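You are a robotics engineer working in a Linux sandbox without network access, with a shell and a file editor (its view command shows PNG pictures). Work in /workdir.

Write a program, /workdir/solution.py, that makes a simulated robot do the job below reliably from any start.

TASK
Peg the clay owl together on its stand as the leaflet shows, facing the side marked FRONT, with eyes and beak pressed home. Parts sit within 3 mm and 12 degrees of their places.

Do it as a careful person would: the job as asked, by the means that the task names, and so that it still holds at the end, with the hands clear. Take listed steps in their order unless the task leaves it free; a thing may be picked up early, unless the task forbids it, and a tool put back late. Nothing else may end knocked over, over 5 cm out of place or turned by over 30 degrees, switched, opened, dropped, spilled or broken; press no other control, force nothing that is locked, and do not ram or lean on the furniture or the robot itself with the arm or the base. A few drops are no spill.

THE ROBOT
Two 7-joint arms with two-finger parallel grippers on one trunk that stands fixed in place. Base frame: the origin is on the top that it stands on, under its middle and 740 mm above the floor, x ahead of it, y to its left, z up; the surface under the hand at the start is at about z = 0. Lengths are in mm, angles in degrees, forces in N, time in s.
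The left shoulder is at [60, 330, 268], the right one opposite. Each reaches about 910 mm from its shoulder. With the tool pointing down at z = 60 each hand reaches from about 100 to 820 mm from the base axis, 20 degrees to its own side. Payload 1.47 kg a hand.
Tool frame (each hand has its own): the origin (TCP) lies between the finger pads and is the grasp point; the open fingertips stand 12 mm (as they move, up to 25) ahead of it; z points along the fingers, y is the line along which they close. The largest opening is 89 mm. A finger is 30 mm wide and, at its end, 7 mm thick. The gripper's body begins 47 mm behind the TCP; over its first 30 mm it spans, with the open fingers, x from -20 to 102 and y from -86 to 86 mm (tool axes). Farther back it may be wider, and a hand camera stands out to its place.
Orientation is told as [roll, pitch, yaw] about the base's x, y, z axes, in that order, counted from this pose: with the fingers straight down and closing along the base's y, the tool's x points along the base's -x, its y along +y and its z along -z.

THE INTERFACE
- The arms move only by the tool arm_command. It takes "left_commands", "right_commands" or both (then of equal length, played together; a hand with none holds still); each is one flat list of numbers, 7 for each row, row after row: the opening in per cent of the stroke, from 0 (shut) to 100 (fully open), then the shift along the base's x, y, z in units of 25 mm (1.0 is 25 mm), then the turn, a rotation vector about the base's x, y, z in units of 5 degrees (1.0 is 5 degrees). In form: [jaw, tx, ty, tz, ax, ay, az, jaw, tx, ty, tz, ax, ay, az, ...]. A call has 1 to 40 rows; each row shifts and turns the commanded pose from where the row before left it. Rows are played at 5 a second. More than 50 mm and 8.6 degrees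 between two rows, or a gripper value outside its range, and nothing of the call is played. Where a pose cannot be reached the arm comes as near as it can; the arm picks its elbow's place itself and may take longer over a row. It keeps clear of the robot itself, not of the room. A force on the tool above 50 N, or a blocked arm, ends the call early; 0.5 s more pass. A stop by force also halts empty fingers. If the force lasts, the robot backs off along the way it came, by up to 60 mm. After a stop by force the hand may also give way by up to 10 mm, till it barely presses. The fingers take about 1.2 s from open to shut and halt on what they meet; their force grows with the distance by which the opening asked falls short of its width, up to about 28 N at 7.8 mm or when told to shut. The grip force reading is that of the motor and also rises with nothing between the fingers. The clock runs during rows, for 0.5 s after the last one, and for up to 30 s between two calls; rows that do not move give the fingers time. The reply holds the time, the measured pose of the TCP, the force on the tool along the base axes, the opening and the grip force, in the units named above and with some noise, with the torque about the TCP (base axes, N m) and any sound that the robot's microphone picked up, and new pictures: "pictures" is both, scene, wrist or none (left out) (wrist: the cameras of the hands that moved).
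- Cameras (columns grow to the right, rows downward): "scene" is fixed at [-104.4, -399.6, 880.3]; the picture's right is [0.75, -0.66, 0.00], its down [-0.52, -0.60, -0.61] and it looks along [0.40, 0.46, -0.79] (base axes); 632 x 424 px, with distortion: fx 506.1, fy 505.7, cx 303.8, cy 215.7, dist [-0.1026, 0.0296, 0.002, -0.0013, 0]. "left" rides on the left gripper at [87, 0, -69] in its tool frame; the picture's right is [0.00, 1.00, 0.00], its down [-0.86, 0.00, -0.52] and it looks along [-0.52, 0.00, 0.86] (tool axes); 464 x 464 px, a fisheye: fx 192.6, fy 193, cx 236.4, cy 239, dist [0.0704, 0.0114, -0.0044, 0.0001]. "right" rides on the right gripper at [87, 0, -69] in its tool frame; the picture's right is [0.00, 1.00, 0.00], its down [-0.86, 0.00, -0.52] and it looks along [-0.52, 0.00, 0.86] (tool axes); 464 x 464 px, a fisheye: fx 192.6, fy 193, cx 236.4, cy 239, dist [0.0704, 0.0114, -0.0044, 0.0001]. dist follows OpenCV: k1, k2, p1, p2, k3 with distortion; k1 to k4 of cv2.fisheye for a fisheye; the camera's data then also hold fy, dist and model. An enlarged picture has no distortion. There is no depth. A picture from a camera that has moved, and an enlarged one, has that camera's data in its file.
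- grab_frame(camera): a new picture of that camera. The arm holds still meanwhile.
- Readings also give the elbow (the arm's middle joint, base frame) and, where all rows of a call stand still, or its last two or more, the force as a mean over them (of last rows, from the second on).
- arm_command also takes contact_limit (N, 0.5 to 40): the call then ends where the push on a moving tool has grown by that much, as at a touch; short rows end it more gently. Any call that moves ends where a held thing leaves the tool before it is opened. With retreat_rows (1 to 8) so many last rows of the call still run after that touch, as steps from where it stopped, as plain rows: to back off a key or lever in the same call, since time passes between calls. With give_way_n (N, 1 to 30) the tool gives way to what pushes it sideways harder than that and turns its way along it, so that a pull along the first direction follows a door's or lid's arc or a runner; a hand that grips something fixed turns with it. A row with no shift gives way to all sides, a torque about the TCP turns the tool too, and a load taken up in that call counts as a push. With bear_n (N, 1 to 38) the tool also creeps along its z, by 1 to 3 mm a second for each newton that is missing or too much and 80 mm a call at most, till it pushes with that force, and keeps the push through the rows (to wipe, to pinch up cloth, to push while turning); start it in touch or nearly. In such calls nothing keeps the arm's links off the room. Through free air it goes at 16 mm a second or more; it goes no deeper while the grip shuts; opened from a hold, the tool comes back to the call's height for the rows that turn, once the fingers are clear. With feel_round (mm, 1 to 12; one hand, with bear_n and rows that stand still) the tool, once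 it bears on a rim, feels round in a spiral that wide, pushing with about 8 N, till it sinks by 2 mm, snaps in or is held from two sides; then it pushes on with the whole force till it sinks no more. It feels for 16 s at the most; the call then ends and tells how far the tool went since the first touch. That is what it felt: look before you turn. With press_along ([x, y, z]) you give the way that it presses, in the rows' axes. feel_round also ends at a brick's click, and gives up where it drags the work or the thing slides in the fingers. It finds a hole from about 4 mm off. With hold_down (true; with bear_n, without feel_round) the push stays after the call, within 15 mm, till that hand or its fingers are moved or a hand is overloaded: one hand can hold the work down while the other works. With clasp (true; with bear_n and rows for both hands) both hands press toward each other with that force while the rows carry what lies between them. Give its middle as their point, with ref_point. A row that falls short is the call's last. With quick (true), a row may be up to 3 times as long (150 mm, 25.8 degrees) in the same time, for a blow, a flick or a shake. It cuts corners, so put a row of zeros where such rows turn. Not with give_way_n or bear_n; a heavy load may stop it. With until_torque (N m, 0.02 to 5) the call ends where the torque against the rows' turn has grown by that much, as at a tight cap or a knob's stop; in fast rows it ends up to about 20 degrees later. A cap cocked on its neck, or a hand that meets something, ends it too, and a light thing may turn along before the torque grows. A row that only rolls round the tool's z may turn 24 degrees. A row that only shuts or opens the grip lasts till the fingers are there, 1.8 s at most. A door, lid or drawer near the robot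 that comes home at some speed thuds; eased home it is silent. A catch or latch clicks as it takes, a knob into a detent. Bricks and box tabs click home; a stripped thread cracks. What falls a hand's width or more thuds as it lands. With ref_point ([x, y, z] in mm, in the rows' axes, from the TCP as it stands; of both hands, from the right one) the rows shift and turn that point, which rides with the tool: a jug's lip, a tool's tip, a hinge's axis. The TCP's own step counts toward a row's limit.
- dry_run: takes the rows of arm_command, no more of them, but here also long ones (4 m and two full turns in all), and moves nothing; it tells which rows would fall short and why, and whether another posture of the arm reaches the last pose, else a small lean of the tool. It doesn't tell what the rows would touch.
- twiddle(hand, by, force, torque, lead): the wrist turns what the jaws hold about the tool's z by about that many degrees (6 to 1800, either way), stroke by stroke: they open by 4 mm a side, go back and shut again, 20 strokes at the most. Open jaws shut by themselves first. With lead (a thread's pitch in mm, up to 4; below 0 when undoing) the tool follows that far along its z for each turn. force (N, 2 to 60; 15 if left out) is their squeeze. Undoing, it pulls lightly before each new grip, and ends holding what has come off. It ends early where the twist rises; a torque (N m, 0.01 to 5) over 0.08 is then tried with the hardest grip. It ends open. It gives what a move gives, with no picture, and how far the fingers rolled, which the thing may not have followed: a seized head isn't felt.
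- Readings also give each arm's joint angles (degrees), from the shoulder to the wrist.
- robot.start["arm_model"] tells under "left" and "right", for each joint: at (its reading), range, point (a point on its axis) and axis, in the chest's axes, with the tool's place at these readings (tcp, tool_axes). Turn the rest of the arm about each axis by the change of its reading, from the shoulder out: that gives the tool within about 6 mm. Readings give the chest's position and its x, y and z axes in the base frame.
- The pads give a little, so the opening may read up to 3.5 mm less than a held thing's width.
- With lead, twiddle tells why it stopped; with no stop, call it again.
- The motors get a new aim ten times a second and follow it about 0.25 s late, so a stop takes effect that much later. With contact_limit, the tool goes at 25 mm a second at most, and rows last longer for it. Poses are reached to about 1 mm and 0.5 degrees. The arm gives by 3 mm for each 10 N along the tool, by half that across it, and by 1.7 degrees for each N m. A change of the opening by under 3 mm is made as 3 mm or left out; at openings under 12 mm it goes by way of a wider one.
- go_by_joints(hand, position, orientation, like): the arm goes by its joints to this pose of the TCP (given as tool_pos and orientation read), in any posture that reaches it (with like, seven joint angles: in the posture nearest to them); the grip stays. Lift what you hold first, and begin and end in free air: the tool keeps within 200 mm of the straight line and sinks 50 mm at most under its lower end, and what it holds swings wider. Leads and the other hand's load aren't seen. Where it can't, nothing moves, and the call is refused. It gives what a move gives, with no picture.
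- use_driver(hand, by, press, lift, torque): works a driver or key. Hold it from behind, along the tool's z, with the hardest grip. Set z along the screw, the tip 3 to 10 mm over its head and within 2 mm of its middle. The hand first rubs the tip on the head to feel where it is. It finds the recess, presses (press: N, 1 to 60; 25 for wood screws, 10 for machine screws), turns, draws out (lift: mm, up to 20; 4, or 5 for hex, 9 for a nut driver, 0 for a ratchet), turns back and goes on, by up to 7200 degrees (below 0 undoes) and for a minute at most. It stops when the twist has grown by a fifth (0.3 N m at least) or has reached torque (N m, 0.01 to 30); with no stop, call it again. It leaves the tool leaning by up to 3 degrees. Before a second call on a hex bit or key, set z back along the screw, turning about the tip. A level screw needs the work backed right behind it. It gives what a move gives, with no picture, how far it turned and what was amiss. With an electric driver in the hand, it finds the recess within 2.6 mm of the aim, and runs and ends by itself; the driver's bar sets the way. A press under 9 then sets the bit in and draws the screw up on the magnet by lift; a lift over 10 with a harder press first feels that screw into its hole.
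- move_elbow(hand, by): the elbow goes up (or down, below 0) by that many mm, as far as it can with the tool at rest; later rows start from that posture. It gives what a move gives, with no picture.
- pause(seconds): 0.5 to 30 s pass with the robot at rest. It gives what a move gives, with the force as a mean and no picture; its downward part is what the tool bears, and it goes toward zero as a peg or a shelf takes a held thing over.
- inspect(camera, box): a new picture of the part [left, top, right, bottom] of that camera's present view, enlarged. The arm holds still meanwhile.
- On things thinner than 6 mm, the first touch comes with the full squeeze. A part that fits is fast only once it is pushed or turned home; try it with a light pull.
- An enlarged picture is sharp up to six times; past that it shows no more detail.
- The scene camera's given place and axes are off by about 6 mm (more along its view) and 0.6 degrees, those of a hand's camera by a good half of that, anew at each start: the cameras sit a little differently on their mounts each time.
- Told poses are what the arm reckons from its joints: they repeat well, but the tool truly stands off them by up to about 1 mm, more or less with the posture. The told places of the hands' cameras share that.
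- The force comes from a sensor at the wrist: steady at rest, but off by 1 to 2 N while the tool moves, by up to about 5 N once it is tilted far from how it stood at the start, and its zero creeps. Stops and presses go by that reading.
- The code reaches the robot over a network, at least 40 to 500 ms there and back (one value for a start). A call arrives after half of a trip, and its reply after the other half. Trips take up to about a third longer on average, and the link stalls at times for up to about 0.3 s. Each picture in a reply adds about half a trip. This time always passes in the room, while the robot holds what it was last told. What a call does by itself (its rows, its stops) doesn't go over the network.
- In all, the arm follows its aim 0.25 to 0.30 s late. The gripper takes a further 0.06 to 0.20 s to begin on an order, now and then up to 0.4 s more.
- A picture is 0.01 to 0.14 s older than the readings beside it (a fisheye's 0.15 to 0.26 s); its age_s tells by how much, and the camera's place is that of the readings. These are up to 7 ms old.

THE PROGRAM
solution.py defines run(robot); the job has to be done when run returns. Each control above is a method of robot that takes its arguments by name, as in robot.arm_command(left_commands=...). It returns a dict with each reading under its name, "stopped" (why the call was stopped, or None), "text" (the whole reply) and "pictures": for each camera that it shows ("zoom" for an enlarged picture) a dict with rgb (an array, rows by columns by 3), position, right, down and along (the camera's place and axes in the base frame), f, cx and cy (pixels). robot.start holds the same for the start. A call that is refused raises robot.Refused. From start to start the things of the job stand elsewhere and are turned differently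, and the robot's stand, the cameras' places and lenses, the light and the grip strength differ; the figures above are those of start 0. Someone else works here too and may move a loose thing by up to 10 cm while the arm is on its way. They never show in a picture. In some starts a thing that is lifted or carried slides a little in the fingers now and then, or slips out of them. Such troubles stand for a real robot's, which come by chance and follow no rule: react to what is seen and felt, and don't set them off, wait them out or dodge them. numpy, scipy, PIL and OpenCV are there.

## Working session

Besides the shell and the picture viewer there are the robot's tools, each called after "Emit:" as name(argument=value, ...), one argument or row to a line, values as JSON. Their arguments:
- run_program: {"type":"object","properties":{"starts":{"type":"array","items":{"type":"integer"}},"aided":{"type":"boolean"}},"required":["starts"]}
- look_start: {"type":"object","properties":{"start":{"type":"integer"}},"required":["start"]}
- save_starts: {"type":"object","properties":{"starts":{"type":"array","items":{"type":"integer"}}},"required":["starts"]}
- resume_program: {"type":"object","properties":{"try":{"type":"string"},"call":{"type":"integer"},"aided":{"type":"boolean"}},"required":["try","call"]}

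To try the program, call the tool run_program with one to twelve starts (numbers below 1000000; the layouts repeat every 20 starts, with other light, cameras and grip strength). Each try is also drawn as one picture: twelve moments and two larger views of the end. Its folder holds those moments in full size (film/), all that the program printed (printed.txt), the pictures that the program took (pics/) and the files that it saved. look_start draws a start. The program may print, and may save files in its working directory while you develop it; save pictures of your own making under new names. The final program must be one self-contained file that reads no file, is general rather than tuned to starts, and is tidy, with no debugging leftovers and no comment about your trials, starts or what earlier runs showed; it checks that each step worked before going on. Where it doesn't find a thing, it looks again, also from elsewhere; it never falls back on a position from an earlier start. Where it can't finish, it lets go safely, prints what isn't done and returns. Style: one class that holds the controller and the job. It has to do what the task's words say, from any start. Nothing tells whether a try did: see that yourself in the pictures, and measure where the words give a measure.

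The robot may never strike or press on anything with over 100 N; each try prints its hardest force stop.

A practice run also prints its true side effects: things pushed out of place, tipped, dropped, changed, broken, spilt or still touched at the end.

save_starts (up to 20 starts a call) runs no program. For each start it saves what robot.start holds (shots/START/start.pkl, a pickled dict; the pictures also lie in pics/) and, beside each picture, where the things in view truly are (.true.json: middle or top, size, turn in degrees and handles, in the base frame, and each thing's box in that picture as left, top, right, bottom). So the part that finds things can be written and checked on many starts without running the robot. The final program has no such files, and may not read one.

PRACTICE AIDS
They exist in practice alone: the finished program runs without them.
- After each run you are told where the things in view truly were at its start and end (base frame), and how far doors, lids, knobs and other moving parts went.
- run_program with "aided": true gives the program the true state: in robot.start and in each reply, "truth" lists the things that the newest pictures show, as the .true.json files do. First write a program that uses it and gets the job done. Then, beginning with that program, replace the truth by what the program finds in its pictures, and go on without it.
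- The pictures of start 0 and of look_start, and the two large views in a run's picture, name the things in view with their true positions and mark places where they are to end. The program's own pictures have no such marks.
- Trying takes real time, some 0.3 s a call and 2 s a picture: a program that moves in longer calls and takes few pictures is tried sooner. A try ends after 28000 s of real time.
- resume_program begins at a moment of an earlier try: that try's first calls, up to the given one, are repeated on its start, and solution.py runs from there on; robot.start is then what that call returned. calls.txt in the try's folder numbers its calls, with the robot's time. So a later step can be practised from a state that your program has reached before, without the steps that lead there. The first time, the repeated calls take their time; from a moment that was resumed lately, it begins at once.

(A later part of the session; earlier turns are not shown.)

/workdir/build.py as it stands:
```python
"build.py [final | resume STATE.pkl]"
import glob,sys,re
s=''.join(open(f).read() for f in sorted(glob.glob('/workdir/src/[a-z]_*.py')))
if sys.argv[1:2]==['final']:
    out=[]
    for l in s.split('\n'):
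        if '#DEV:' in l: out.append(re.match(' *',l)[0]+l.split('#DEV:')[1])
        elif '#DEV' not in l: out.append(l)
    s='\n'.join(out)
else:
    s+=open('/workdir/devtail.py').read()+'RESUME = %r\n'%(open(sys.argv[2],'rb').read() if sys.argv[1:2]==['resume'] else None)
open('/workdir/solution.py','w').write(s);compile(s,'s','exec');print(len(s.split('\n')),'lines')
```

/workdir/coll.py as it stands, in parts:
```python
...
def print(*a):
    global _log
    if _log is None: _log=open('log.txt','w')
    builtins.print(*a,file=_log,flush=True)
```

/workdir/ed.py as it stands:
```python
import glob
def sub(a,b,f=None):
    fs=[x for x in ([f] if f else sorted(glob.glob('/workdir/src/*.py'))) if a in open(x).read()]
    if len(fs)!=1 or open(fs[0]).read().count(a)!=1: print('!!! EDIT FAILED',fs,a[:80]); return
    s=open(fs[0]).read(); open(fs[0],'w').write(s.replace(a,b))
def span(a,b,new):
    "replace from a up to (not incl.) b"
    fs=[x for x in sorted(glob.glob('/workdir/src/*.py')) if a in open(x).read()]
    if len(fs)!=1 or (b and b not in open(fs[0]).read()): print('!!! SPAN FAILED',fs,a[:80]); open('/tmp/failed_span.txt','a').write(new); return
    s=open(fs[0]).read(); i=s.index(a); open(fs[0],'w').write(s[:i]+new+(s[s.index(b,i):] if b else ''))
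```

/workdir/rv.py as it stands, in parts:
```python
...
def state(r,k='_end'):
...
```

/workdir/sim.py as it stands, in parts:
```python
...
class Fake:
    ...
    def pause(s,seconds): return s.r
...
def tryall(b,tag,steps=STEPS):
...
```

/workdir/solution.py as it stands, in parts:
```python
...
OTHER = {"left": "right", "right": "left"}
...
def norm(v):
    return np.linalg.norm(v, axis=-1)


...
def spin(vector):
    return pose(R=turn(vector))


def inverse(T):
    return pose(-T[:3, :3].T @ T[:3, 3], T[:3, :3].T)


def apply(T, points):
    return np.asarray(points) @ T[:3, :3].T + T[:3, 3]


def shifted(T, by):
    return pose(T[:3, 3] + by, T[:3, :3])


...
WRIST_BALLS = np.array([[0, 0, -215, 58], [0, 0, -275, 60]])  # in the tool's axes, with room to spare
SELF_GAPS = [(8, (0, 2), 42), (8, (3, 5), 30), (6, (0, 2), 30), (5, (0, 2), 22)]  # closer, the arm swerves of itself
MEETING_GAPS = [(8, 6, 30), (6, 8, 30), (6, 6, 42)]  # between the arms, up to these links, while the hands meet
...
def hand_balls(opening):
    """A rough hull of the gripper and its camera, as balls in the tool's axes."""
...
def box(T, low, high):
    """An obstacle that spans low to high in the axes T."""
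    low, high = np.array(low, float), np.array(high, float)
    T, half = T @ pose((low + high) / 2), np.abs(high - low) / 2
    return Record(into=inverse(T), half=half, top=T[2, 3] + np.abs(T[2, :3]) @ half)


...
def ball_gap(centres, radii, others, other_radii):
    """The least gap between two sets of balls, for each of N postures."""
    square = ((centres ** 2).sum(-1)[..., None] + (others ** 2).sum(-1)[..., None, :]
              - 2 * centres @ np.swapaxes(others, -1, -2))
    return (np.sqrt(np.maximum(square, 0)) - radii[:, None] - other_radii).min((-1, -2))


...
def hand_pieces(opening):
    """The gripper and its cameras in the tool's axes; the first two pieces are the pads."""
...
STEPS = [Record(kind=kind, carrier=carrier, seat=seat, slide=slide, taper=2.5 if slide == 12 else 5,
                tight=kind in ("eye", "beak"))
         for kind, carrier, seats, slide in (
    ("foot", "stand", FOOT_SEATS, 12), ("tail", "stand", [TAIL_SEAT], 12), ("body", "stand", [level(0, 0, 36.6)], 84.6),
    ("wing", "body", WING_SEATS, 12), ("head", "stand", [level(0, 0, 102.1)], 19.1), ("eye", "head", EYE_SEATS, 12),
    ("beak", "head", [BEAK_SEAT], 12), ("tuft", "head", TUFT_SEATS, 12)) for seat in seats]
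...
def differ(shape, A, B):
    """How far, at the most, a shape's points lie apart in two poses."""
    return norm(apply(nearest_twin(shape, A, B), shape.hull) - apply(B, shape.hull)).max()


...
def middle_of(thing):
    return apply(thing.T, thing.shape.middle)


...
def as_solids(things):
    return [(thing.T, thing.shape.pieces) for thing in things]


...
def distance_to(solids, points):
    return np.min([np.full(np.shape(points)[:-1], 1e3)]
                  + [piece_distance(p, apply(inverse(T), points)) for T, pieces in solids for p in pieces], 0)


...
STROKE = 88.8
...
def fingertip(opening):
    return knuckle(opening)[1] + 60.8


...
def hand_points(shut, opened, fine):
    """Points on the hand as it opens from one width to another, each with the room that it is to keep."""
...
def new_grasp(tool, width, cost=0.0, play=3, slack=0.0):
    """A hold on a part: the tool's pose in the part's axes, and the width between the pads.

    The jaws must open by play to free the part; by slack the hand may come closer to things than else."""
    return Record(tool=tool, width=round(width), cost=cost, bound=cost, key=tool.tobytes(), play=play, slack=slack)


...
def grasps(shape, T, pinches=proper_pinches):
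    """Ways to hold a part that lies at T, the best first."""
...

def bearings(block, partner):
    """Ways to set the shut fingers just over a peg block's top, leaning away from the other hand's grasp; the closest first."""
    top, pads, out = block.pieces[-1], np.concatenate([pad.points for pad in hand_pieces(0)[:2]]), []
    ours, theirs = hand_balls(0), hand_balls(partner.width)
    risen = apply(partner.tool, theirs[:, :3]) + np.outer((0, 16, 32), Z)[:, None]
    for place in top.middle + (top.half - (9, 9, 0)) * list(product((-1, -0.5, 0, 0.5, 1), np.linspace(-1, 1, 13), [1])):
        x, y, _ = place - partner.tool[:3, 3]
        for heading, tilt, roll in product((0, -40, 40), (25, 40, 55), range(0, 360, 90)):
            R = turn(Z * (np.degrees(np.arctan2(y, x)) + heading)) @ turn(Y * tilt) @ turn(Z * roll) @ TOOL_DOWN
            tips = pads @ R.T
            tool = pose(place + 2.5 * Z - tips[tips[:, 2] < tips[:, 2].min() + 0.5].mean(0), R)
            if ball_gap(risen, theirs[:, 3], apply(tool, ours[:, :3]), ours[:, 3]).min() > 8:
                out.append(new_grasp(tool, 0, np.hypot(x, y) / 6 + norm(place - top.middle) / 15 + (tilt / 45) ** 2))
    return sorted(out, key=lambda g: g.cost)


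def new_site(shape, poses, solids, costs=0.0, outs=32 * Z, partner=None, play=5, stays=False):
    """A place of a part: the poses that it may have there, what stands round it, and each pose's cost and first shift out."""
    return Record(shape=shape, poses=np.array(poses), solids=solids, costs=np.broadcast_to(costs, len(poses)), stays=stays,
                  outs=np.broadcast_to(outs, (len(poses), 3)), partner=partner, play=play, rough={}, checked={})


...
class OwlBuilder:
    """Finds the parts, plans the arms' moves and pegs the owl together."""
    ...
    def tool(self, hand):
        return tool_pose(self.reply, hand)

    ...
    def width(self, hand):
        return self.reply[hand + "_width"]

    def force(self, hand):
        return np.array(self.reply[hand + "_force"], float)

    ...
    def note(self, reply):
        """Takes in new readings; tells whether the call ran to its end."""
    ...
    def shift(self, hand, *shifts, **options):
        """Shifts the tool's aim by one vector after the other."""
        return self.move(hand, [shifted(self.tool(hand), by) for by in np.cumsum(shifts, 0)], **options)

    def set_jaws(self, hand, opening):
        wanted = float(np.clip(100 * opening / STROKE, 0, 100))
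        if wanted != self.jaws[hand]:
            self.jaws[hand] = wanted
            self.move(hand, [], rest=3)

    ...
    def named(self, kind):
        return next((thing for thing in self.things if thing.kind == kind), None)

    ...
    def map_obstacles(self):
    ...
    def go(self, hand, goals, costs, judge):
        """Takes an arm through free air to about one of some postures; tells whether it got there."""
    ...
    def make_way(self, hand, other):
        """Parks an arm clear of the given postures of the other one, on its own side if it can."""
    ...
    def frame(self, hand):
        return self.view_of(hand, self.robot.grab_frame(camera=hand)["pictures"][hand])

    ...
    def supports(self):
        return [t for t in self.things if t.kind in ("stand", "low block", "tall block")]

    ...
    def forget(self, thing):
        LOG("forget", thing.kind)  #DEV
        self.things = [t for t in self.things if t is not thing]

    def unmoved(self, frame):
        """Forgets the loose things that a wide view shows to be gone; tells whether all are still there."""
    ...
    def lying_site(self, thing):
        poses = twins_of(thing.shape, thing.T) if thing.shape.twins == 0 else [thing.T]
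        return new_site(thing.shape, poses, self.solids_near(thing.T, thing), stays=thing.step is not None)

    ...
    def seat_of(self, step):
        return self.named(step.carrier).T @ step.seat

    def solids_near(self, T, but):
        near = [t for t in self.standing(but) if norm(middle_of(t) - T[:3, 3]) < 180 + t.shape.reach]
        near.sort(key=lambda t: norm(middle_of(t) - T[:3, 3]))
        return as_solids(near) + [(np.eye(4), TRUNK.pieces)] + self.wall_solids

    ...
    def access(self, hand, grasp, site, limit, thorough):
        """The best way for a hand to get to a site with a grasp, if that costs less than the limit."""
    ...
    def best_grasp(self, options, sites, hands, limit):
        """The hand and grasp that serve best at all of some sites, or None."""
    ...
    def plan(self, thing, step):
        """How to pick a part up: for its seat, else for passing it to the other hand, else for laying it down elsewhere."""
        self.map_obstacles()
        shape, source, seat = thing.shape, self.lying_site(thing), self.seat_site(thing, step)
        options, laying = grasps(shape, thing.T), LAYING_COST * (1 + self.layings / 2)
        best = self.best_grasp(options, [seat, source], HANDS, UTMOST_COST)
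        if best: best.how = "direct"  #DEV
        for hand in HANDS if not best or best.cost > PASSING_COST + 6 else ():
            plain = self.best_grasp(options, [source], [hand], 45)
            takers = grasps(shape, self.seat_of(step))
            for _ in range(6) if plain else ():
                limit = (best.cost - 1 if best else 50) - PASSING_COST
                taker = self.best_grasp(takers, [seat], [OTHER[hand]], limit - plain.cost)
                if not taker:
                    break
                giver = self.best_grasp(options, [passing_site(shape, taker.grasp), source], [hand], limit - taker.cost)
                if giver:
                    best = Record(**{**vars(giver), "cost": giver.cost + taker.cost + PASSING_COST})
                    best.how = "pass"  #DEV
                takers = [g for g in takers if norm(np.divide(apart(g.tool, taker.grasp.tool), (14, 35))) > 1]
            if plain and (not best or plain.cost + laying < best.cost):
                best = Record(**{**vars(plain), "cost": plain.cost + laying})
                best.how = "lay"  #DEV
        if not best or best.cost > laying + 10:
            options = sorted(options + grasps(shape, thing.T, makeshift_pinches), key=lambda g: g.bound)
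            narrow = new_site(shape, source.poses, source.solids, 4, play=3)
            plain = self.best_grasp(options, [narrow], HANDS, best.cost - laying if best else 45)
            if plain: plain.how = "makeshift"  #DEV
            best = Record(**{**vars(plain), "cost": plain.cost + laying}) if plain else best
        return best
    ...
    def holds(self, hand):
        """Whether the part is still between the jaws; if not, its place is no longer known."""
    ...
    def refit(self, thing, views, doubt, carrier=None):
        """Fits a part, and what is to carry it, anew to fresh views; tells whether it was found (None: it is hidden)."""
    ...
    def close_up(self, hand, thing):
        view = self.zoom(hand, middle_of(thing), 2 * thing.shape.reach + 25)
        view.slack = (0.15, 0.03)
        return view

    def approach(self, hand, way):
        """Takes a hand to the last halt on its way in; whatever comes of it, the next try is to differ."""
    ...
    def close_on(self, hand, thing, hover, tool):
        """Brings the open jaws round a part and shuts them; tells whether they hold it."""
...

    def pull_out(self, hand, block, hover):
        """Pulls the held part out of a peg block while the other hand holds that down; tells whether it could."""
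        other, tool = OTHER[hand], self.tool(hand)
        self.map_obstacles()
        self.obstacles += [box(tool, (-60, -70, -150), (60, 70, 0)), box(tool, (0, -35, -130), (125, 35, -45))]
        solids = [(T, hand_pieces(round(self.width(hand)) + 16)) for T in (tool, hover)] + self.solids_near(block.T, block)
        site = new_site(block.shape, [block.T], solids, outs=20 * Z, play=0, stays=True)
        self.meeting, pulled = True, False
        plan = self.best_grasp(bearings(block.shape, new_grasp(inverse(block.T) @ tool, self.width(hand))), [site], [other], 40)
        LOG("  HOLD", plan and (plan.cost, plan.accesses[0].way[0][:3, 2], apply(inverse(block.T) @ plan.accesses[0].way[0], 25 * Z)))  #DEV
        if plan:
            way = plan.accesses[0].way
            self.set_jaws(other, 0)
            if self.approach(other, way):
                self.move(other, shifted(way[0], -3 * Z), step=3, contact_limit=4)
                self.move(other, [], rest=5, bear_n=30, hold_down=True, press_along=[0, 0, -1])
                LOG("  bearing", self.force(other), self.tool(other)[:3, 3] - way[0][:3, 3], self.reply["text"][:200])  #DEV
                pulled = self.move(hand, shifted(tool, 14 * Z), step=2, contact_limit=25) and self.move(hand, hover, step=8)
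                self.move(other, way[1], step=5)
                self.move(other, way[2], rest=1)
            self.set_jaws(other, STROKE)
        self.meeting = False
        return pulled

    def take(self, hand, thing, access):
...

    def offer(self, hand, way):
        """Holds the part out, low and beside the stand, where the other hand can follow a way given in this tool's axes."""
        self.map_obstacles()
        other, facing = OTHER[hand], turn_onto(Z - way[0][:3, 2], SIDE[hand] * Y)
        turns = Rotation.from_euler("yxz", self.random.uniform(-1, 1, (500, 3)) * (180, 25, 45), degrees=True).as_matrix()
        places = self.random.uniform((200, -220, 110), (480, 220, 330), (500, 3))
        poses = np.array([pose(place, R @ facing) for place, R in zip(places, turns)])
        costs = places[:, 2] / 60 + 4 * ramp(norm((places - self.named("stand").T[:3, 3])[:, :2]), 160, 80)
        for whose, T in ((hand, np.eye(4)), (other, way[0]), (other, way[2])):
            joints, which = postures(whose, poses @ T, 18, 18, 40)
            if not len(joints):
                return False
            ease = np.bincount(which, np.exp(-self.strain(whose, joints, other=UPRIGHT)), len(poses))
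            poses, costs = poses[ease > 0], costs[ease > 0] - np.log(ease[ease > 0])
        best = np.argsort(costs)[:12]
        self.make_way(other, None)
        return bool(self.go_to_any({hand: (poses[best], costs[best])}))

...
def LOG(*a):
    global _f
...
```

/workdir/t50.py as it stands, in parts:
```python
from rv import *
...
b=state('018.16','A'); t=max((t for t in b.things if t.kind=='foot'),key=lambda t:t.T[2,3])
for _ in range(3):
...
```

```bash
cd /workdir; cut -c1-200 runs/021_start16/log.txt | grep -v "^left_"
```

```text
   1 c1 4.536721455905586 [ 0.   -0.   25.99] [ 438.28 -362.74   48.59] 25.0
   8 c7   refit foot 1 [(1.0, 127)] [0.18 0.14 0.02] 0.08708454450489034
  10 c8   down [-0.17 -0.27  0.41] [-0.1, 0.3, -0.1]
  12 c9   width 20.1 [0.0, 0.5, 0.1] 27.8
  12 c10 closed z 0.5 [0.  0.5 0.1] [ 0.2  0.1 -0.8] 20.1 [([439.0, -365.0, 24.0], 27.0), ([401.0, -300.0, 11.0], -63.0)]
  13 c10   HOLD (17.096580965405884, array([-0.39, -0.51, -0.77]), array([33.2 , -2.45, 28.43]))
  38 c17   bearing [-6.  10.1 28.6] [ 2.06 -2.85 -5.02] clock: 285.8
  39 c18 held z 0.6 [ 2.  -4.1  0.1] [-6.  10.1 28.6] 20.1 [([439.0, -367.0, 23.0], 27.0), ([403.0, -302.0, 11.0], -63.0)]
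  43 c20 pull 0 z 0.7 [ 5.2 -4.5 -8.4] [-6.6 10.  29.6] 20.1 [([439.0, -368.0, 24.0], 27.0), ([402.0, -302.0, 11.0], -63.0)]
  47 c22 pull 0 z 1.7 [  3.8  -5.2 -11.8] [-6.   8.4 29.4] 20.1 [([437.0, -368.0, 25.0], 26.0), ([401.0, -302.0, 12.0], -64.0)]
  50 c24 pull 0 z 4.2 [  3.8  -5.5 -15.4] [-6.   8.6 30.1] 20.1 [([436.0, -368.0, 27.0], 26.0), ([401.0, -302.0, 14.0], -64.0)]
  62 c29 regrip z 10.5 [-10.1  -2.8  16.1] [ 0.6  2.1 27.7] 13.3 [([446.0, -369.0, 24.0], 28.0), ([408.0, -304.0, 11.0], -62.0)]
  65 c30 STOP stopped in row 1 (right hand): the held thing left the tool; the commanded pose is now the
  66 c31 pull 1 z 13.1 [-0.1  0.  -0.1] [ 1.   2.3 28.5] 0.0 [([446.0, -369.0, 24.0], 28.0), ([408.0, -304.0, 11.0], -62.0)]
  68 c33 pull 1 z 15.5 [-0.2  0.1 -0.3] [ 1.   2.4 28.5] 0.0 [([446.0, -369.0, 24.0], 28.0), ([408.0, -304.0, 11.0], -62.0)]
  71 c35 pull 1 z 18.7 [-0.3  0.3  0. ] [ 1.   2.1 28.4] 0.0 [([446.0, -369.0, 24.0], 28.0), ([408.0, -304.0, 11.0], -62.0)]
  81 c40 regrip z 12.8 [-0.3  1.3  5.3] [ 0.9  2.  28.2] 0.0 [([446.0, -369.0, 24.0], 28.0), ([408.0, -304.0, 11.0], -62.0)]
  84 c41 STOP stopped in row 2 (right hand): the held thing left the tool; the commanded pose is now the
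  85 c42 pull 2 z 12.9 [0.  0.1 0.4] [ 1.1  2.2 28.3] 0.0 [([446.0, -369.0, 24.0], 28.0), ([408.0, -304.0, 11.0], -62.0)]
  88 c44 pull 2 z 16.0 [-0.3  0.2 -0.4] [ 1.   2.  28.4] 0.0 [([446.0, -369.0, 24.0], 28.0), ([408.0, -304.0, 11.0], -62.0)]
  91 c46 pull 2 z 19.0 [-0.3  0.3 -0.3] [ 1.1  2.1 28.3] 0.0 [([446.0, -369.0, 24.0], 28.0), ([408.0, -304.0, 11.0], -62.0)]
  99 c51 regrip z 13.1 [-0.5  0.5 -0.1] [ 0.9  1.9 28.1] 0.0 [([446.0, -369.0, 24.0], 28.0), ([408.0, -304.0, 11.0], -62.0)]
 102 c53 pull 3 z 15.2 [-0.3  0.4 -0.4] [ 0.9  1.9 28.2] 0.0 [([446.0, -369.0, 24.0], 28.0), ([408.0, -304.0, 11.0], -62.0)]
 105 c55 pull 3 z 18.3 [0.  0.5 0. ] [ 0.9  2.1 28.2] 0.0 [([446.0, -369.0, 24.0], 28.0), ([408.0, -304.0, 11.0], -62.0)]
 107 c57 pull 3 z 21.4 [-0.3  0.7 -0.2] [ 1.   1.9 28.1] 0.0 [([446.0, -369.0, 24.0], 28.0), ([408.0, -304.0, 11.0], -62.0)]
 116 c62 regrip z 13.3 [-0.2  0.4  0. ] [ 0.7  1.9 28.2] 0.0 [([446.0, -369.0, 24.0], 33.0), ([408.0, -304.0, 11.0], -62.0)]
 119 c64 pull 4 z 16.3 [-0.1  0.4  0.1] [ 0.9  1.8 28. ] 0.0 [([446.0, -369.0, 23.0], 33.0), ([408.0, -304.0, 11.0], -62.0)]
 122 c66 pull 4 z 18.5 [0.  0.4 0. ] [ 1.1  1.8 28.1] 0.0 [([447.0, -369.0, 23.0], 33.0), ([408.0, -304.0, 11.0], -62.0)]
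 125 c68 pull 4 z 21.6 [-0.2  0.3 -0.3] [ 1.   1.9 28.1] 0.0 [([447.0, -369.0, 23.0], 33.0), ([408.0, -304.0, 11.0], -62.0)]
 134 c73 regrip z 13.1 [-0.4  0.2  0.1] [ 0.8  1.7 28.2] 0.0 [([447.0, -369.0, 23.0], 33.0), ([408.0, -304.0, 11.0], -62.0)]
 136 c75 pull 5 z 16.0 [-0.5  0.3 -0.1] [ 0.9  1.7 28.3] 0.0 [([447.0, -369.0, 23.0], 33.0), ([408.0, -304.0, 11.0], -63.0)]
 139 c77 pull 5 z 19.0 [-0.2  0.7 -0.2] [ 0.9  1.7 28.3] 0.0 [([448.0, -369.0, 23.0], 33.0), ([408.0, -304.0, 11.0], -63.0)]
 141 c79 pull 5 z 21.9 [-0.5  0.6 -0.3] [ 1.1  1.7 28.2] 0.0 [([448.0, -369.0, 23.0], 33.0), ([408.0, -304.0, 11.0], -63.0)]
 150 c84 regrip z 13.0 [-0.2  0.4  0.1] [ 0.9  1.9 28.3] 0.0 [([448.0, -368.0, 23.0], 33.0), ([408.0, -304.0, 11.0], -63.0)]
 159 c88 True
 159 c89 out z 32.6 [ 0.   0.4 -0.5] [ 0.  -0.5 -0.5] 0.0 [([434.0, -359.0, 23.0], 28.0), ([394.0, -295.0, 11.0], -62.0)]
 160 c90   hidden foot
 160 c90 END {'pause': [7, 10.4], 'arm_command': [52, 118.8], 'dry_run': [2, 1.1], 'inspect': [2, 1.3], 'grab_frame': [27, 28.1]} clock 390.1
```

```bash
cd /workdir; cat > e1.py <<'E'
from ed import *
sub('''def bearings(block, partner):
    """Ways to set the shut fingers just over a peg block's top, leaning away from the other hand's grasp; the closest first."""''','''def rocked(tool, part, angle):
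    """The tool's pose when it has tipped a part about the root of its peg, edgeways to the peg."""
    return part @ spin(Y * angle) @ inverse(part) @ tool


def bearings(block, part, theirs):
    """Ways to set the shut fingers just over a peg block's top, clear of some balls and close to a part; the best first."""''')
sub('''    ours, theirs = hand_balls(0), hand_balls(partner.width)
    risen = apply(partner.tool, theirs[:, :3]) + np.outer((0, 16, 32), Z)[:, None]
''','''    ours = hand_balls(0)
''')
sub("place - partner.tool[:3, 3]","place - part")
sub("ball_gap(risen, theirs[:, 3], apply(tool, ours[:, :3]), ours[:, 3]).min() > 8","ball_gap(theirs[:, :3], theirs[:, 3], apply(tool, ours[:, :3]), ours[:, 3]) > 6")
sub('''        plan = self.best_grasp(bearings(block.shape, new_grasp(inverse(block.T) @ tool, self.width(hand))), [site], [other], 40)
''','''        balls, part = hand_balls(self.width(hand)), self.held[hand].T
        swept = [np.c_[apply(inverse(block.T) @ T, balls[:, :3]), balls[:, 3]] for T in (hover, tool, rocked(tool, part, 12), rocked(tool, part, -12))]
        plan = self.best_grasp(bearings(block.shape, (inverse(block.T) @ part)[:3, 3], np.concatenate(swept)), [site], [other], 45)
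''')
E
PYTHONPATH=. python3 e1.py; python3 build.py resume runs/018_start16/stateA.pkl; cat > x1.py <<'E'
def _exp(b):
    t=max((t for t in b.things if t.kind=='foot'),key=lambda t:t.T[2,3]); b.map_obstacles()
    G=[g for g in grasps(t.shape,t.T) if g.width==20 and g.tool[2,2]<-0.99 and (t.T@g.tool)[1,0]<0]
    p=b.best_grasp(G,[b.lying_site(t)],['right'],40); a=p.accesses[-1]; h=p.hand; LOG(p.cost,inverse(p.grasp.tool)[:3,3],a.way[0][:3,3],fingertip(18))
    b.set_jaws(h,a.opening); b.approach(h,a.way); T1=t.T; b.refit(t,[b.close_up(h,t)],(0.8,0.8,0.3,.5,.5,1.5))
    T0=shifted(a.way[0],(t.T-T1)[:3,3]); T0[2,3]=22.6+fingertip(20)
    b.close_on(h,t,a.way[1],T0)
    def rd(tag):
        r=b.robot.grab_frame(camera=h); tr=r['truth']; tr=tr['things'] if isinstance(tr,dict) else tr
        LOG(tag,'z %.1f'%(b.tool(h)-T0)[2,3],b.force(h),b.reply[h+'_wrist_torque'],b.force(OTHER[h]).round(),b.width(h),*[np.r_[x['centre'],x['yaw'],x['tilt']].astype(int) for x in tr if 'low' in x['name'] or 'foot' in x['name'] and x['centre'][1]<-200])
    rd('closed')
    mv=b.move
    def move(hand,way,step=30.,rest=0,**k):
        if hand==h and k.get('contact_limit')==25:
            rd('held')
            for i in range(14):
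                lim=10; f=b.force(h); s=0.1*f*(1,1,0)+Z*np.clip(0.3*(lim+f[2]),0,3); T=shifted(b.tool(h),s); P=shifted(t.T,s)
                if i==1:
                    for w in (12,-12): mv(h,rocked(T,P,w),step=3,rest=1); rd('  rock %d'%w)
                mv(h,[T]+([rocked(T,P,w) for w in (12,-12,0)] if i>1 else []),step=3,rest=1); rd('pull %d'%i)
                if b.width(h)<5 or (b.tool(h)-T0)[2,3]>18: break
            return True
        return mv(hand,way,step,rest,**k)
    b.move=move
    LOG(b.pull_out(h,b.named('low block'),a.way[1])); rd('out')
    b.refit(t,[b.close_up(h,t)],(0.5,2.5))
OwlBuilder.build=_exp
E
cat x1.py >> solution.py; python3 -c "compile(open('/workdir/solution.py').read(),'s','exec')"; python3 t50.py | grep -E "HOLD|^True|^False|Error"
```

```text
2507 lines
True True
  HOLD (12.97476745163369, array([ 0.33, -0.55, -0.77]), array([  0.72, -27.16,  32.11]))
True 0.47137999534606934
True True
  HOLD (18.911566315661915, array([ 0.69, -0.45, -0.57]), array([-36.22,  -4.02,  29.81]))
True 0.6042983531951904
True True
  HOLD (13.296273445609266, array([ 0.61, -0.21, -0.77]), array([  8.26, -23.9 ,  32.11]))
True 0.4241650104522705
```

Emit:
resume_program(
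  try="018_start16",
  call=91,
  aided=true,
)

```text
start 16: the program ran to its end; ended at 307 s after 34 calls; force stops 0; side effects: none; picture: runs/022_start16/film.png
truly, at the start (base frame, mm): owl body middle [173.0, 83.0, 33.0], turned -6.0 degrees; owl head middle [259.0, 184.0, 20.0], turned -96.0 degrees; ear tuft middle [502.0, -327.0, 6.0], turned 137.0 degrees; owl foot middle [439.0, -365.0, 24.0], turned 27.0 degrees; owl wing middle [178.0, -36.0, 6.0], turned 44.0 degrees; ear tuft middle [175.0, -85.0, 6.0], turned 70.0 degrees; owl foot middle [495.0, -63.0, 8.0], turned 66.0 degrees; owl wing middle [327.0, 270.0, 6.0], turned 157.0 degrees; owl tail middle [124.0, -201.0, 6.0], turned -44.0 degrees; owl eye middle [394.0, -332.0, 21.0], turned -63.0 degrees; owl eye middle [439.0, -441.0, 11.0], turned 94.0 degrees; owl beak middle [435.0, -310.0, 26.0], turned -63.0 degrees; low peg block middle [402.0, -299.0, 11.0], turned -63.0 degrees; tall peg block middle [423.0, 150.0, 27.0], turned -90.0 degrees; owl leaflet middle [627.0, -119.0, 133.0], turned -90.0 degrees
truly, at the end (base frame, mm): owl body middle [173.0, 83.0, 33.0], turned -6.0 degrees; owl head middle [259.0, 184.0, 20.0], turned -96.0 degrees; ear tuft middle [502.0, -327.0, 6.0], turned 137.0 degrees; owl foot middle [436.0, -361.0, 23.0], turned 27.0 degrees; owl wing middle [178.0, -36.0, 6.0], turned 44.0 degrees; ear tuft middle [175.0, -85.0, 6.0], turned 70.0 degrees; owl foot middle [495.0, -63.0, 8.0], turned 66.0 degrees; owl wing middle [327.0, 270.0, 6.0], turned 157.0 degrees; owl tail middle [124.0, -201.0, 6.0], turned -44.0 degrees; owl eye middle [390.0, -328.0, 21.0], turned -63.0 degrees; owl eye middle [439.0, -441.0, 11.0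], turned 94.0 degrees; owl beak middle [432.0, -307.0, 26.0], turned -63.0 degrees; low peg block middle [399.0, -296.0, 11.0], turned -63.0 degrees; owl leaflet middle [627.0, -119.0, 133.0], turned -90.0 degrees; tall peg block middle [423.0, 150.0, 27.0], turned -90.0 degrees
```

```bash
cd /workdir; cut -c1-200 runs/022_start16/log.txt | grep -v "^left_"
```

```text
   1 c1 4.573859739089986 [-0.    0.   25.99] [ 438.28 -362.74   48.59] 25.0
   7 c7   refit foot 1 [(0.99, 140)] [0.12 0.8  0.11] 0.035459259389451124
   9 c8   down [0.19 0.98 1.01] [-0.1, 0.3, 0.1]
  10 c9   width 20.1 [0.0, 0.4, 0.4] 28.2
  11 c10 closed z 1.0 [0.  0.4 0.4] [-0.05, -0.01, 0.02] [ 0.  0. -1.] 20.1 [ 440 -364   24   28    0] [ 402 -299   11  -62    0]
  12 c10   HOLD (12.848254655097064, array([ 0.33, -0.55, -0.77]), array([  0.75, -27.16,  32.11]))
  34 c17   bearing [-4.8 13.  29.3] [ 0.84 -1.87 -2.2 ] clock: 280.8
  36 c18 held z 0.9 [ 1.6 -4.5  0.1] [-0.08, -0.01, 0.06] [-5. 13. 29.] 20.1 [ 441 -367   23   28    0] [ 403 -301   11  -62    0]
  40 c20 pull 0 z 1.1 [ 4.9 -4.9 -8. ] [-0.06, -0.12, 0.04] [-4. 11. 30.] 20.1 [ 440 -367   24   28    0] [ 403 -302   11  -62    0]
  44 c22   rock 12 z 2.5 [ 2.  -6.  -3.5] [-0.07, -0.09, 0.11] [-4. 10. 29.] 19.4 [ 440 -368   24   27    0] [ 403 -303   11  -62    0]
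  51 c24   rock -12 z 6.1 [-7.4 -4.9 13.9] [-0.29, 0.15, -0.11] [-4.  9. 29.] 17.1 [ 442 -368   24   28    1] [ 404 -303   11  -62    0]
  56 c26 pull 1 z 6.0 [-5.9 -4.6 20. ] [-0.21, 0.12, -0.02] [-3.  8. 28.] 17.1 [ 443 -368   23   28    2] [ 404 -303   11  -62    0]
  64 c28 pull 2 z 11.7 [-4.4 -2.7 24.7] [-0.09, 0.03, 0.0] [-1.  7. 29.] 0.0 [ 446 -367   23   29    3] [ 406 -303   11  -61    0]
  66 c29 STOP stopped in row 3 (right hand): the held thing left the tool; the commanded pose is now the
  73 c32 False
  74 c33 out z 20.1 [-0.4  0.2 -0.1] [-0.04, -0.05, 0.02] [0. 0. 1.] 0.0 [ 436 -361   23   27    2] [ 399 -296   11  -63    0]
  75 c34   sought 0.17 0.86
  75 c34   refit foot 1 [(0.86, 85)] [ 3.99 -4.46 -4.36] 71.47530982988916
  75 c34 END {'pause': [1, 0.8], 'arm_command': [21, 60.9], 'dry_run': [2, 1.0], 'inspect': [2, 1.6], 'grab_frame': [8, 10.0]} clock 304.7
```

```bash
cd /workdir; cat > e1.py <<'E'
from ed import *
span('''def rocked(tool''','''def bearings(''','''def twisted(tool, part, angle):
    """The tool's pose when it has turned a part about its peg."""
    return part @ spin(Z * angle) @ inverse(part) @ tool


''')
sub("rocked(tool, part, 12), rocked(tool, part, -12)","twisted(tool, part, 20), twisted(tool, part, -20)")
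sub('''                self.move(other, [], rest=5, bear_n=30, hold_down=True, press_along=[0, 0, -1])
''','''                for force in (12, 24, 28):
                    self.bear(other, force * Z)
''')
sub(''', self.reply["text"][:200])  #DEV''',''')  #DEV''')
sub('''                self.move(other, way[1], step=5)
                self.move(other, way[2], rest=1)
            self.set_jaws(other, STROKE)
        self.meeting = False
        return pulled
''','''                self.bear(other, 0 * Z)
                self.move(other, way[1], step=5)
                self.move(other, way[2], rest=1)
            self.set_jaws(other, STROKE)
        self.meeting = False
        return pulled
''')
sub('''    def set_jaws(self''','''    def bear(self, hand, force):
        """Shifts the aim of a tool that is in touch, so that by the arm's give about this force acts on it."""
        excess, along = self.force(hand) - force, self.tool(hand)[:3, 2]
        return self.shift(hand, 0.15 * (excess + along * (along @ excess)), step=2, rest=2)

    def set_jaws(self''')
E
PYTHONPATH=. python3 e1.py; python3 build.py resume runs/018_start16/stateA.pkl; python3 - <<'E'
s=open('x1.py').read(); i=s.index("            for i in range(14):"); j=s.index("            return True")
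s=s[:i]+'''            for tw in (0,20,0,10,20):
                z0=b.tool(h)[2,3]
                for i in range(8):
                    b.bear(h,-12*Z)
                    if tw: mv(h,[twisted(b.tool(h),t.T,w) for w in (tw,-tw,0)],rest=1)
                    else: b.note(b.robot.pause(seconds=3))
                    rd('tw%d %d'%(tw,i))
                    if b.width(h)<18.5 or b.tool(h)[2,3]-z0>6 and b.force(h)[2]<-3 or b.tool(h)[2,3]-z0>16: break
                if b.width(h)<5 or b.tool(h)[2,3]-z0>16: break
                b.bear(h,0*Z); b.set_jaws(h,28); T=b.tool(h); T[2,3]=T0[2,3]; mv(h,T,step=3,contact_limit=5); b.set_jaws(h,0); rd('regrip')
'''+s[j:]
open('x1.py','w').write(s)
E
cat x1.py >> solution.py; python3 -c "compile(open('/workdir/solution.py').read(),'s','exec')"; python3 t50.py | grep -E "HOLD|^True|^False|Error"
```

```text
2514 lines
True True
  HOLD (12.97476745163369, array([ 0.33, -0.55, -0.77]), array([  0.72, -27.16,  32.11]))
True 0.4705235958099365
True True
  HOLD (18.911566315661915, array([ 0.69, -0.45, -0.57]), array([-36.22,  -4.02,  29.81]))
True 0.6124181747436523
True True
  HOLD (13.296273445609266, array([ 0.61, -0.21, -0.77]), array([  8.26, -23.9 ,  32.11]))
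True 0.4188871383666992
```

Emit:
resume_program(
  try="018_start16",
  call=91,
  aided=true,
)

```text
start 16: the program ran to its end; ended at 443 s after 100 calls; force stops 0; side effects: ow foot0 is still touched; picture: runs/023_start16/film.png
truly, at the start (base frame, mm): owl body middle [173.0, 83.0, 33.0], turned -6.0 degrees; owl head middle [259.0, 184.0, 20.0], turned -96.0 degrees; ear tuft middle [502.0, -327.0, 6.0], turned 137.0 degrees; owl foot middle [439.0, -365.0, 24.0], turned 27.0 degrees; owl wing middle [178.0, -36.0, 6.0], turned 44.0 degrees; ear tuft middle [175.0, -85.0, 6.0], turned 70.0 degrees; owl foot middle [495.0, -63.0, 8.0], turned 66.0 degrees; owl wing middle [327.0, 270.0, 6.0], turned 157.0 degrees; owl tail middle [124.0, -201.0, 6.0], turned -44.0 degrees; owl eye middle [394.0, -332.0, 21.0], turned -63.0 degrees; owl eye middle [439.0, -441.0, 11.0], turned 94.0 degrees; owl beak middle [435.0, -310.0, 26.0], turned -63.0 degrees; low peg block middle [402.0, -299.0, 11.0], turned -63.0 degrees; tall peg block middle [423.0, 150.0, 27.0], turned -90.0 degrees; owl leaflet middle [627.0, -119.0, 133.0], turned -90.0 degrees
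truly, at the end (base frame, mm): owl body middle [173.0, 83.0, 33.0], turned -6.0 degrees; owl head middle [259.0, 184.0, 20.0], turned -96.0 degrees; ear tuft middle [502.0, -327.0, 6.0], turned 137.0 degrees; owl foot middle [444.0, -374.0, 66.0], turned 27.0 degrees; owl wing middle [178.0, -36.0, 6.0], turned 44.0 degrees; ear tuft middle [175.0, -85.0, 6.0], turned 70.0 degrees; owl foot middle [495.0, -63.0, 8.0], turned 66.0 degrees; owl wing middle [327.0, 270.0, 6.0], turned 157.0 degrees; owl tail middle [124.0, -201.0, 6.0], turned -44.0 degrees; owl eye middle [397.0, -339.0, 21.0], turned -62.0 degrees; owl eye middle [439.0, -441.0, 11.0], turned 94.0 degrees; owl beak middle [439.0, -317.0, 26.0], turned -62.0 degrees; low peg block middle [405.0, -306.0, 11.0], turned -62.0 degrees; owl leaflet middle [627.0, -119.0, 133.0], turned -90.0 degrees; tall peg block middle [423.0, 150.0, 27.0], turned -90.0 degrees
```

```bash
cd /workdir; cut -c1-200 runs/023_start16/log.txt | grep -v "^left_" | tr -s ' '
```

```text
 1 c1 4.573859739089986 [-0. 0. 25.99] [ 438.28 -362.74 48.59] 25.0
 7 c7 refit foot 1 [(0.99, 140)] [0.21 0.77 0.11] 0.07719787734759992
 9 c8 down [0.1 0.26 0.81] [-0.1, 0.4, 0.2]
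 11 c9 width 20.1 [0.2, 0.5, 0.1] 27.6
 12 c10 closed z 1.1 [0.2 0.5 0.1] [-0.08, 0.01, 0.01] [ 0. 0. -1.] 20.1 [ 439 -365 24 28 0] [ 402 -299 11 -62 0]
 13 c10 HOLD (12.85589073837031, array([ 0.33, -0.55, -0.77]), array([ 0.77, -27.16, 32.11]))
 43 c19 bearing [-2.8 8.1 16.5] [ 0.94 -1.67 -2. ]
 45 c20 held z 0.9 [ 1. -2.7 -0.1] [-0.12, -0.05, 0.03] [-3. 8. 16.] 20.1 [ 440 -365 23 28 0] [ 402 -300 11 -62 0]
 57 c23 tw0 0 z 1.5 [ 3. -3.8 -7.8] [-0.02, -0.09, -0.01] [-3. 6. 16.] 20.1 [ 439 -366 24 27 0] [ 402 -301 11 -63 0]
 69 c26 tw0 1 z 1.9 [ 1.9 -4.3 -8.7] [-0.01, -0.07, -0.03] [-3. 6. 16.] 20.1 [ 438 -367 24 27 0] [ 401 -301 11 -63 0]
 81 c29 tw0 2 z 2.9 [ 2.1 -3.2 -9.7] [0.01, -0.04, -0.03] [-3. 5. 16.] 20.1 [ 438 -367 25 27 1] [ 402 -302 11 -63 0]
 92 c32 tw0 3 z 3.2 [ 1.6 -3.2 -9.8] [-0.01, -0.05, -0.02] [-3. 5. 15.] 20.1 [ 438 -367 25 27 1] [ 402 -302 11 -63 0]
 103 c35 tw0 4 z 4.1 [ 1.7 -2.8 -10.4] [0.01, -0.08, -0.02] [-3. 5. 15.] 20.1 [ 438 -367 26 27 1] [ 402 -302 11 -63 0]
 114 c38 tw0 5 z 5.9 [ -0.6 -1.7 -10.7] [0.01, 0.01, 0.07] [-1. 3. 15.] 20.1 [ 441 -368 28 28 1] [ 403 -302 12 -62 0]
 124 c41 tw0 6 z 6.0 [ -0.2 -1.5 -10.4] [0.0, 0.02, 0.06] [-1. 3. 14.] 20.1 [ 441 -368 28 28 1] [ 403 -303 11 -62 0]
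 133 c44 tw0 7 z 6.6 [ -0.3 -1.4 -10.1] [0.0, 0.04, 0.05] [-1. 2. 14.] 20.1 [ 441 -368 29 28 1] [ 403 -303 12 -62 0]
 144 c49 regrip z 1.5 [-0.5 0.2 0. ] [-0.12, -0.02, 0.02] [-0. 1. 13.] 20.1 [ 441 -368 28 28 1] [ 403 -303 11 -62 0]
 155 c52 tw20 0 z 2.6 [ 0. 2.5 -7.5] [0.03, 0.05, -0.13] [-0. 0. 13.] 20.1 [ 441 -369 28 27 1] [ 405 -303 11 -63 0]
 167 c55 tw20 1 z 3.7 [ 0. 0.3 -7.4] [0.01, 0.03, -0.15] [-1. -0. 13.] 20.1 [ 442 -369 28 27 2] [ 406 -303 11 -63 0]
 179 c58 tw20 2 z 4.7 [ 0.6 1.3 -8.4] [0.09, 0.0, -0.14] [ 0. -1. 12.] 19.8 [ 442 -370 29 26 3] [ 407 -304 11 -64 0]
 191 c61 tw20 3 z 5.9 [ 0.4 0.3 -8.5] [0.03, -0.01, -0.14] [ 1. -1. 13.] 18.6 [ 444 -372 29 27 3] [ 408 -305 11 -64 0]
 204 c64 tw20 4 z 7.2 [ 0.7 0.5 -9.2] [0.05, -0.04, -0.15] [ 0. -1. 13.] 17.9 [ 445 -374 30 27 3] [ 409 -308 11 -64 0]
 218 c69 regrip z 0.1 [-0.9 -0.2 -0.1] [-0.13, -0.01, -0.02] [ 0. -1. 12.] 18.2 [ 444 -373 30 27 5] [ 409 -307 11 -64 0]
 228 c72 tw0 0 z 0.5 [-0.5 1.3 -9.3] [-0.01, -0.01, -0.04] [-0. -0. 13.] 18.2 [ 444 -373 31 27 5] [ 409 -307 11 -64 0]
 239 c77 regrip z 0.1 [-1. 0.8 0.6] [-0.17, -0.05, -0.02] [-0. 0. 13.] 18.2 [ 444 -373 31 27 5] [ 409 -307 11 -64 0]
 249 c80 tw10 0 z 1.7 [ 0.1 1.4 -7.9] [-0.06, -0.09, -0.15] [ 1. -1. 12.] 17.5 [ 445 -374 31 27 5] [ 409 -308 11 -64 0]
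 264 c85 regrip z -0.2 [-1.1 1. 0.5] [-0.14, -0.03, -0.06] [ 1. -1. 12.] 17.5 [ 445 -374 31 27 5] [ 409 -308 11 -64 0]
 275 c88 tw20 0 z 1.4 [ 0.4 1.5 -7.7] [-0.07, -0.03, -0.03] [ 1. -1. 12.] 17.5 [ 445 -375 32 28 5] [ 408 -311 11 -62 0]
 288 c93 regrip z 0.6 [-0.8 2.3 -0.4] [-0.18, -0.06, 0.05] [ 0. -0. 13.] 17.5 [ 445 -375 32 28 5] [ 407 -311 11 -62 0]
 300 c98 True
 301 c99 out z 32.8 [-0.3 0.6 -0.6] [-0.08, -0.03, 0.02] [ 0. -0. 1.] 17.5 [ 444 -374 66 27 5] [ 405 -306 11 -62 0]
 302 c100 sought 0.35 0.8
 302 c100 refit foot 1 [(0.8, 139)] [ 0.63 -10.58 11.86] 6.710439333966627
 302 c100 END {'pause': [10, 57.4], 'arm_command': [62, 206.4], 'dry_run': [2, 1.1], 'inspect': [2, 1.9], 'grab_frame': [24, 34.2]} clock 441.1
```

```bash
cd /workdir
cat > e1.py <<'E'
from ed import *
span('''def twisted(tool''','''def bearings(''','')
span('''    def bear(self''','''    def set_jaws(self''','''    def bear(self, hand, force, rest=2):
        """Shifts the aim of a tool that is in touch, so that the force on it comes closer to the given one."""
        self.shift(hand, (self.force(hand) - force) * ARM_GIVE, step=2, rest=rest)

    def load(self, hand):
        """The downward force on a tool at rest."""
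        self.note(self.robot.pause(seconds=1))
        return -self.reply.get(hand + "_mean force", self.force(hand))[2]

''')
sub('''SELF_GAPS = [''','''ARM_GIVE = np.array([0.13, 0.13, 0.28])  # mm for each N
SELF_GAPS = [''')
span('''    def pull_out(self''','''    def offer(self''','''    def ease_out(self, hand, top):
        """Pulls steadily on the held part till it comes free of a top at some height; the grip is renewed as it creeps."""
        thing = self.held[hand]
        for _ in range(5):
            width = round(self.width(hand))
            self.bear(hand, 0 * Z)
            self.held[hand] = None
            self.set_jaws(hand, width + 8)
            spare = apply(self.tool(hand), hand_points(width, width, False)[:, :3])[:, 2].min() - top - 1
            if not self.close_on(hand, thing, self.tool(hand), shifted(self.tool(hand), -min(spare, 6) * Z)):
                return
            start = self.tool(hand)[2, 3]
            for _ in range(16):
                self.bear(hand, -13 * Z, rest=15)
                risen = self.tool(hand)[2, 3] - start
                LOG("  ease", round(risen, 1), self.force(hand), self.force(OTHER[hand]), self.width(hand))  #DEV
                if not self.holds(hand) or risen > 15:
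                    return
                if risen > 5 and self.force(hand)[2] < -4:
                    break
        self.held[hand] = None
        self.set_jaws(hand, self.width(hand) + 8)

    def hold_down(self, hand, block, passage):
        """Presses on a peg block with shut fingers, clear of the other hand's passage; gives the way back out, or None."""
        part, width = self.held[OTHER[hand]], round(self.width(OTHER[hand]))
        balls, into = hand_balls(width + 8), inverse(block.T)
        swept = np.concatenate([np.c_[apply(into @ T, balls[:, :3]), balls[:, 3]] for T in passage])
        solids = [(T, hand_pieces(width + 16)) for T in passage] + self.solids_near(block.T, block)
        options = bearings(block.shape, apply(into, middle_of(part)), swept)
        self.set_jaws(hand, 0)
        for _ in range(4):
            self.map_obstacles()
            self.obstacles += [box(passage[0], (-60, -70, -150), (60, 70, 0)), box(passage[0], (0, -35, -130), (125, 35, -45))]
            plan = self.best_grasp(options, [new_site(block.shape, [block.T], solids, 0, 20 * Z, play=0, stays=True)], [hand], 45)
            LOG("  HOLD", plan and (plan.cost, plan.accesses[0].way[0][:3, 2], apply(into @ plan.accesses[0].way[0], 25 * Z)))  #DEV
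            if plan and self.approach(hand, way := plan.accesses[0].way):
                self.move(hand, shifted(way[0], -3 * Z), step=3, contact_limit=4)
                for force in (14, 24, 28, 28, 28):
                    self.bear(hand, force * Z)
                    LOG("  bearing", self.force(hand), self.tool(hand)[:3, 3] - way[0][:3, 3])  #DEV
                return way
        return None

    def unplug(self, hand, hover, tare):
        """Frees the held part if it sticks in a peg block, which the other hand then holds down; failing that, lets go."""
        thing, tool, other = self.held[hand], self.tool(hand), OTHER[hand]
        for block in self.supports():
            if block.kind == "stand" or distance_to(as_solids([block]), apply(thing.T, -11 * Z)) > -0.5:
                continue
            self.shift(hand, 13 * Z, step=3)
            load = self.load(hand) - tare
            LOG("  load", round(load, 2))  #DEV
            if load < 0.8 or not self.holds(hand):
                return
            self.move(hand, tool, step=3, contact_limit=6)
            self.meeting = True
            way = self.hold_down(other, block, (tool, hover))
            if way:
                self.ease_out(hand, apply(block.T, block.shape.hull)[:, 2].max())
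                for _ in range(2):
                    self.bear(other, 0 * Z)
                self.shift(other, 20 * Z, step=5)
                self.move(other, way[2], rest=1)
            else:
                self.held[hand] = None
                self.set_jaws(hand, self.width(hand) + 8)
            self.meeting = False
            self.set_jaws(other, STROKE)
            self.map_obstacles()
            self.make_way(other, None)

    def take(self, hand, thing, access):
        """Picks a part up from where it lies."""
        tool, hover, stage = access.way
        self.set_jaws(hand, access.opening)
        self.setbacks.append((hand, tool))
        if not self.stage(hand, access.way) or not self.unmoved(self.frame(hand)):
            return
        before = apply(inverse(thing.T), apply(tool, 20 * Z))
        there = (self.move(hand, [stage, hover], rest=2, contact_limit=10)
                 and self.refit(thing, [self.close_up(hand, thing)], (0.8, 0.8, 0.3, 0.5, 0.5, 1.5)) is not False)
        shift = apply(thing.T, before) - apply(tool, 20 * Z)
        if there and norm(shift) < 3.5 and differ(thing.shape, thing.T, access.T) < 5:
            tare = self.load(hand)
            if self.close_on(hand, thing, shifted(hover, shift), shifted(tool, shift)):
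                self.unplug(hand, hover, tare)
        self.move(hand, hover, step=8)
        self.move(hand, stage, rest=2)
        if self.holds(hand):
            self.refit(thing, [self.close_up(hand, thing)], (0.5, 2.5))
        else:
            self.forget(thing)

''')
sub('''            if plain and (not best or plain.cost + laying < best.cost):
                best = Record(**{**vars(plain), "cost": plain.cost + laying})''','''            if plain and (not best or plain.cost + laying + extra < best.cost):
                best = Record(**{**vars(plain), "cost": plain.cost + laying + extra})''')
sub('''            takers = grasps(shape, self.seat_of(step))
''','''            takers, extra = grasps(shape, self.seat_of(step)), 12 * (step.kind == "beak")
''') if 0 else 0
sub('''plain.cost + laying + extra < best.cost''','''plain.cost + laying < best.cost''')
sub('''plain.cost + laying + extra})''','''plain.cost + laying})''')
sub('''LAYING_COST * (1 + self.layings / 2)''','''LAYING_COST * (1 + (self.layings + (step.kind == "beak")) / 2)''')
E
PYTHONPATH=. python3 e1.py; cat > chk.py <<'E'
import builtins,symtable
src=open('/workdir/solution.py').read()
st=symtable.symtable(src,'s','exec')
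top={s.get_name() for s in st.get_symbols() if s.is_assigned() or s.is_imported() or s.is_namespace()}
def walk(t):
    for s in t.get_symbols():
        if s.is_global() and s.is_referenced() and s.get_name() not in top and not hasattr(builtins,s.get_name()): print('undefined',s.get_name(),t.get_name())
    for c in t.get_children(): walk(c)
walk(st)
import re
for n in set(re.findall(r'def (\w+)',src))|top:
    if len(re.findall(r'\b%s\b'%n,src))<2 and n not in('run','__init__','__getattr__'): print('unused',n)
for n in set(re.findall(r'self\.(\w+)\(',src)):
    if 'def '+n+'(' not in src: print('no method',n)
E
cat > t50.py <<'E'
from rv import *
b=state('018.16','A'); import sim; sim.LOG=print
n=[0]
def load(h): n[0]+=1; return 2*(n[0]==2)
b.load=load
tryall(b,16,STEPS[:1])
E
python3 t50.py | cut -c1-150 | tail -42; python3 build.py resume runs/018_start16/stateA.pkl; python3 chk.py
```

```text
PLAN foot right direct 5.3 [ 439.09 -365.19   23.11] tilts [1.0, 0.0] origin [-0.    0.   26.99] 20
  down [0. 0. 0.] [-0.5, 0.2, 0.0]
  width 19.95955242955162 [-0.5, 0.2, 0.0] 0.1
  load 2
  HOLD (13.372416927094012, array([ 0.33, -0.55, -0.77]), array([  0.69, -27.16,  32.11]))
  bearing [ 0.2  0.  -0.7] [ 0.03 -0.   -7.12]
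  bearing [ 0.2  0.  -0.7] [  0.05  -0.   -14.03]
  bearing [ 0.2  0.  -0.7] [  0.08  -0.   -22.07]
  bearing [ 0.2  0.  -0.7] [  0.1  -0.  -30.1]
  bearing [ 0.2  0.  -0.7] [  0.13  -0.   -38.14]
  down [0. 0. 0.] [-0.5, 0.2, 0.0]
  width 19.959552429551618 [-0.5, 0.2, 0.0] 0.1
  ease 3.6 [-0.5  0.2  0. ] [ 0.2  0.  -0.7] 19.959552429551618
  ease 7.3 [-0.5  0.2  0. ] [ 0.2  0.  -0.7] 19.959552429551618
  ease 10.9 [-0.5  0.2  0. ] [ 0.2  0.  -0.7] 19.959552429551618
  ease 14.6 [-0.5  0.2  0. ] [ 0.2  0.  -0.7] 19.959552429551618
  ease 18.2 [-0.5  0.2  0. ] [ 0.2  0.  -0.7] 19.959552429551618
  deliver right (1.3, array([ 0.  ,  0.01, -1.  ])) None
  off [0.  0.  6.5] 0.0 gap 1.8
  off [ 0. -0. -0.] 0.0 gap 1.8
  push 5 [ 0.   -0.   -0.83] [-0.5  0.2  0. ] 19.959552429551618
16 | foot r0/0 >1/0 (7s) calls 44 rows 329
2560 lines
unused orientation_of
```

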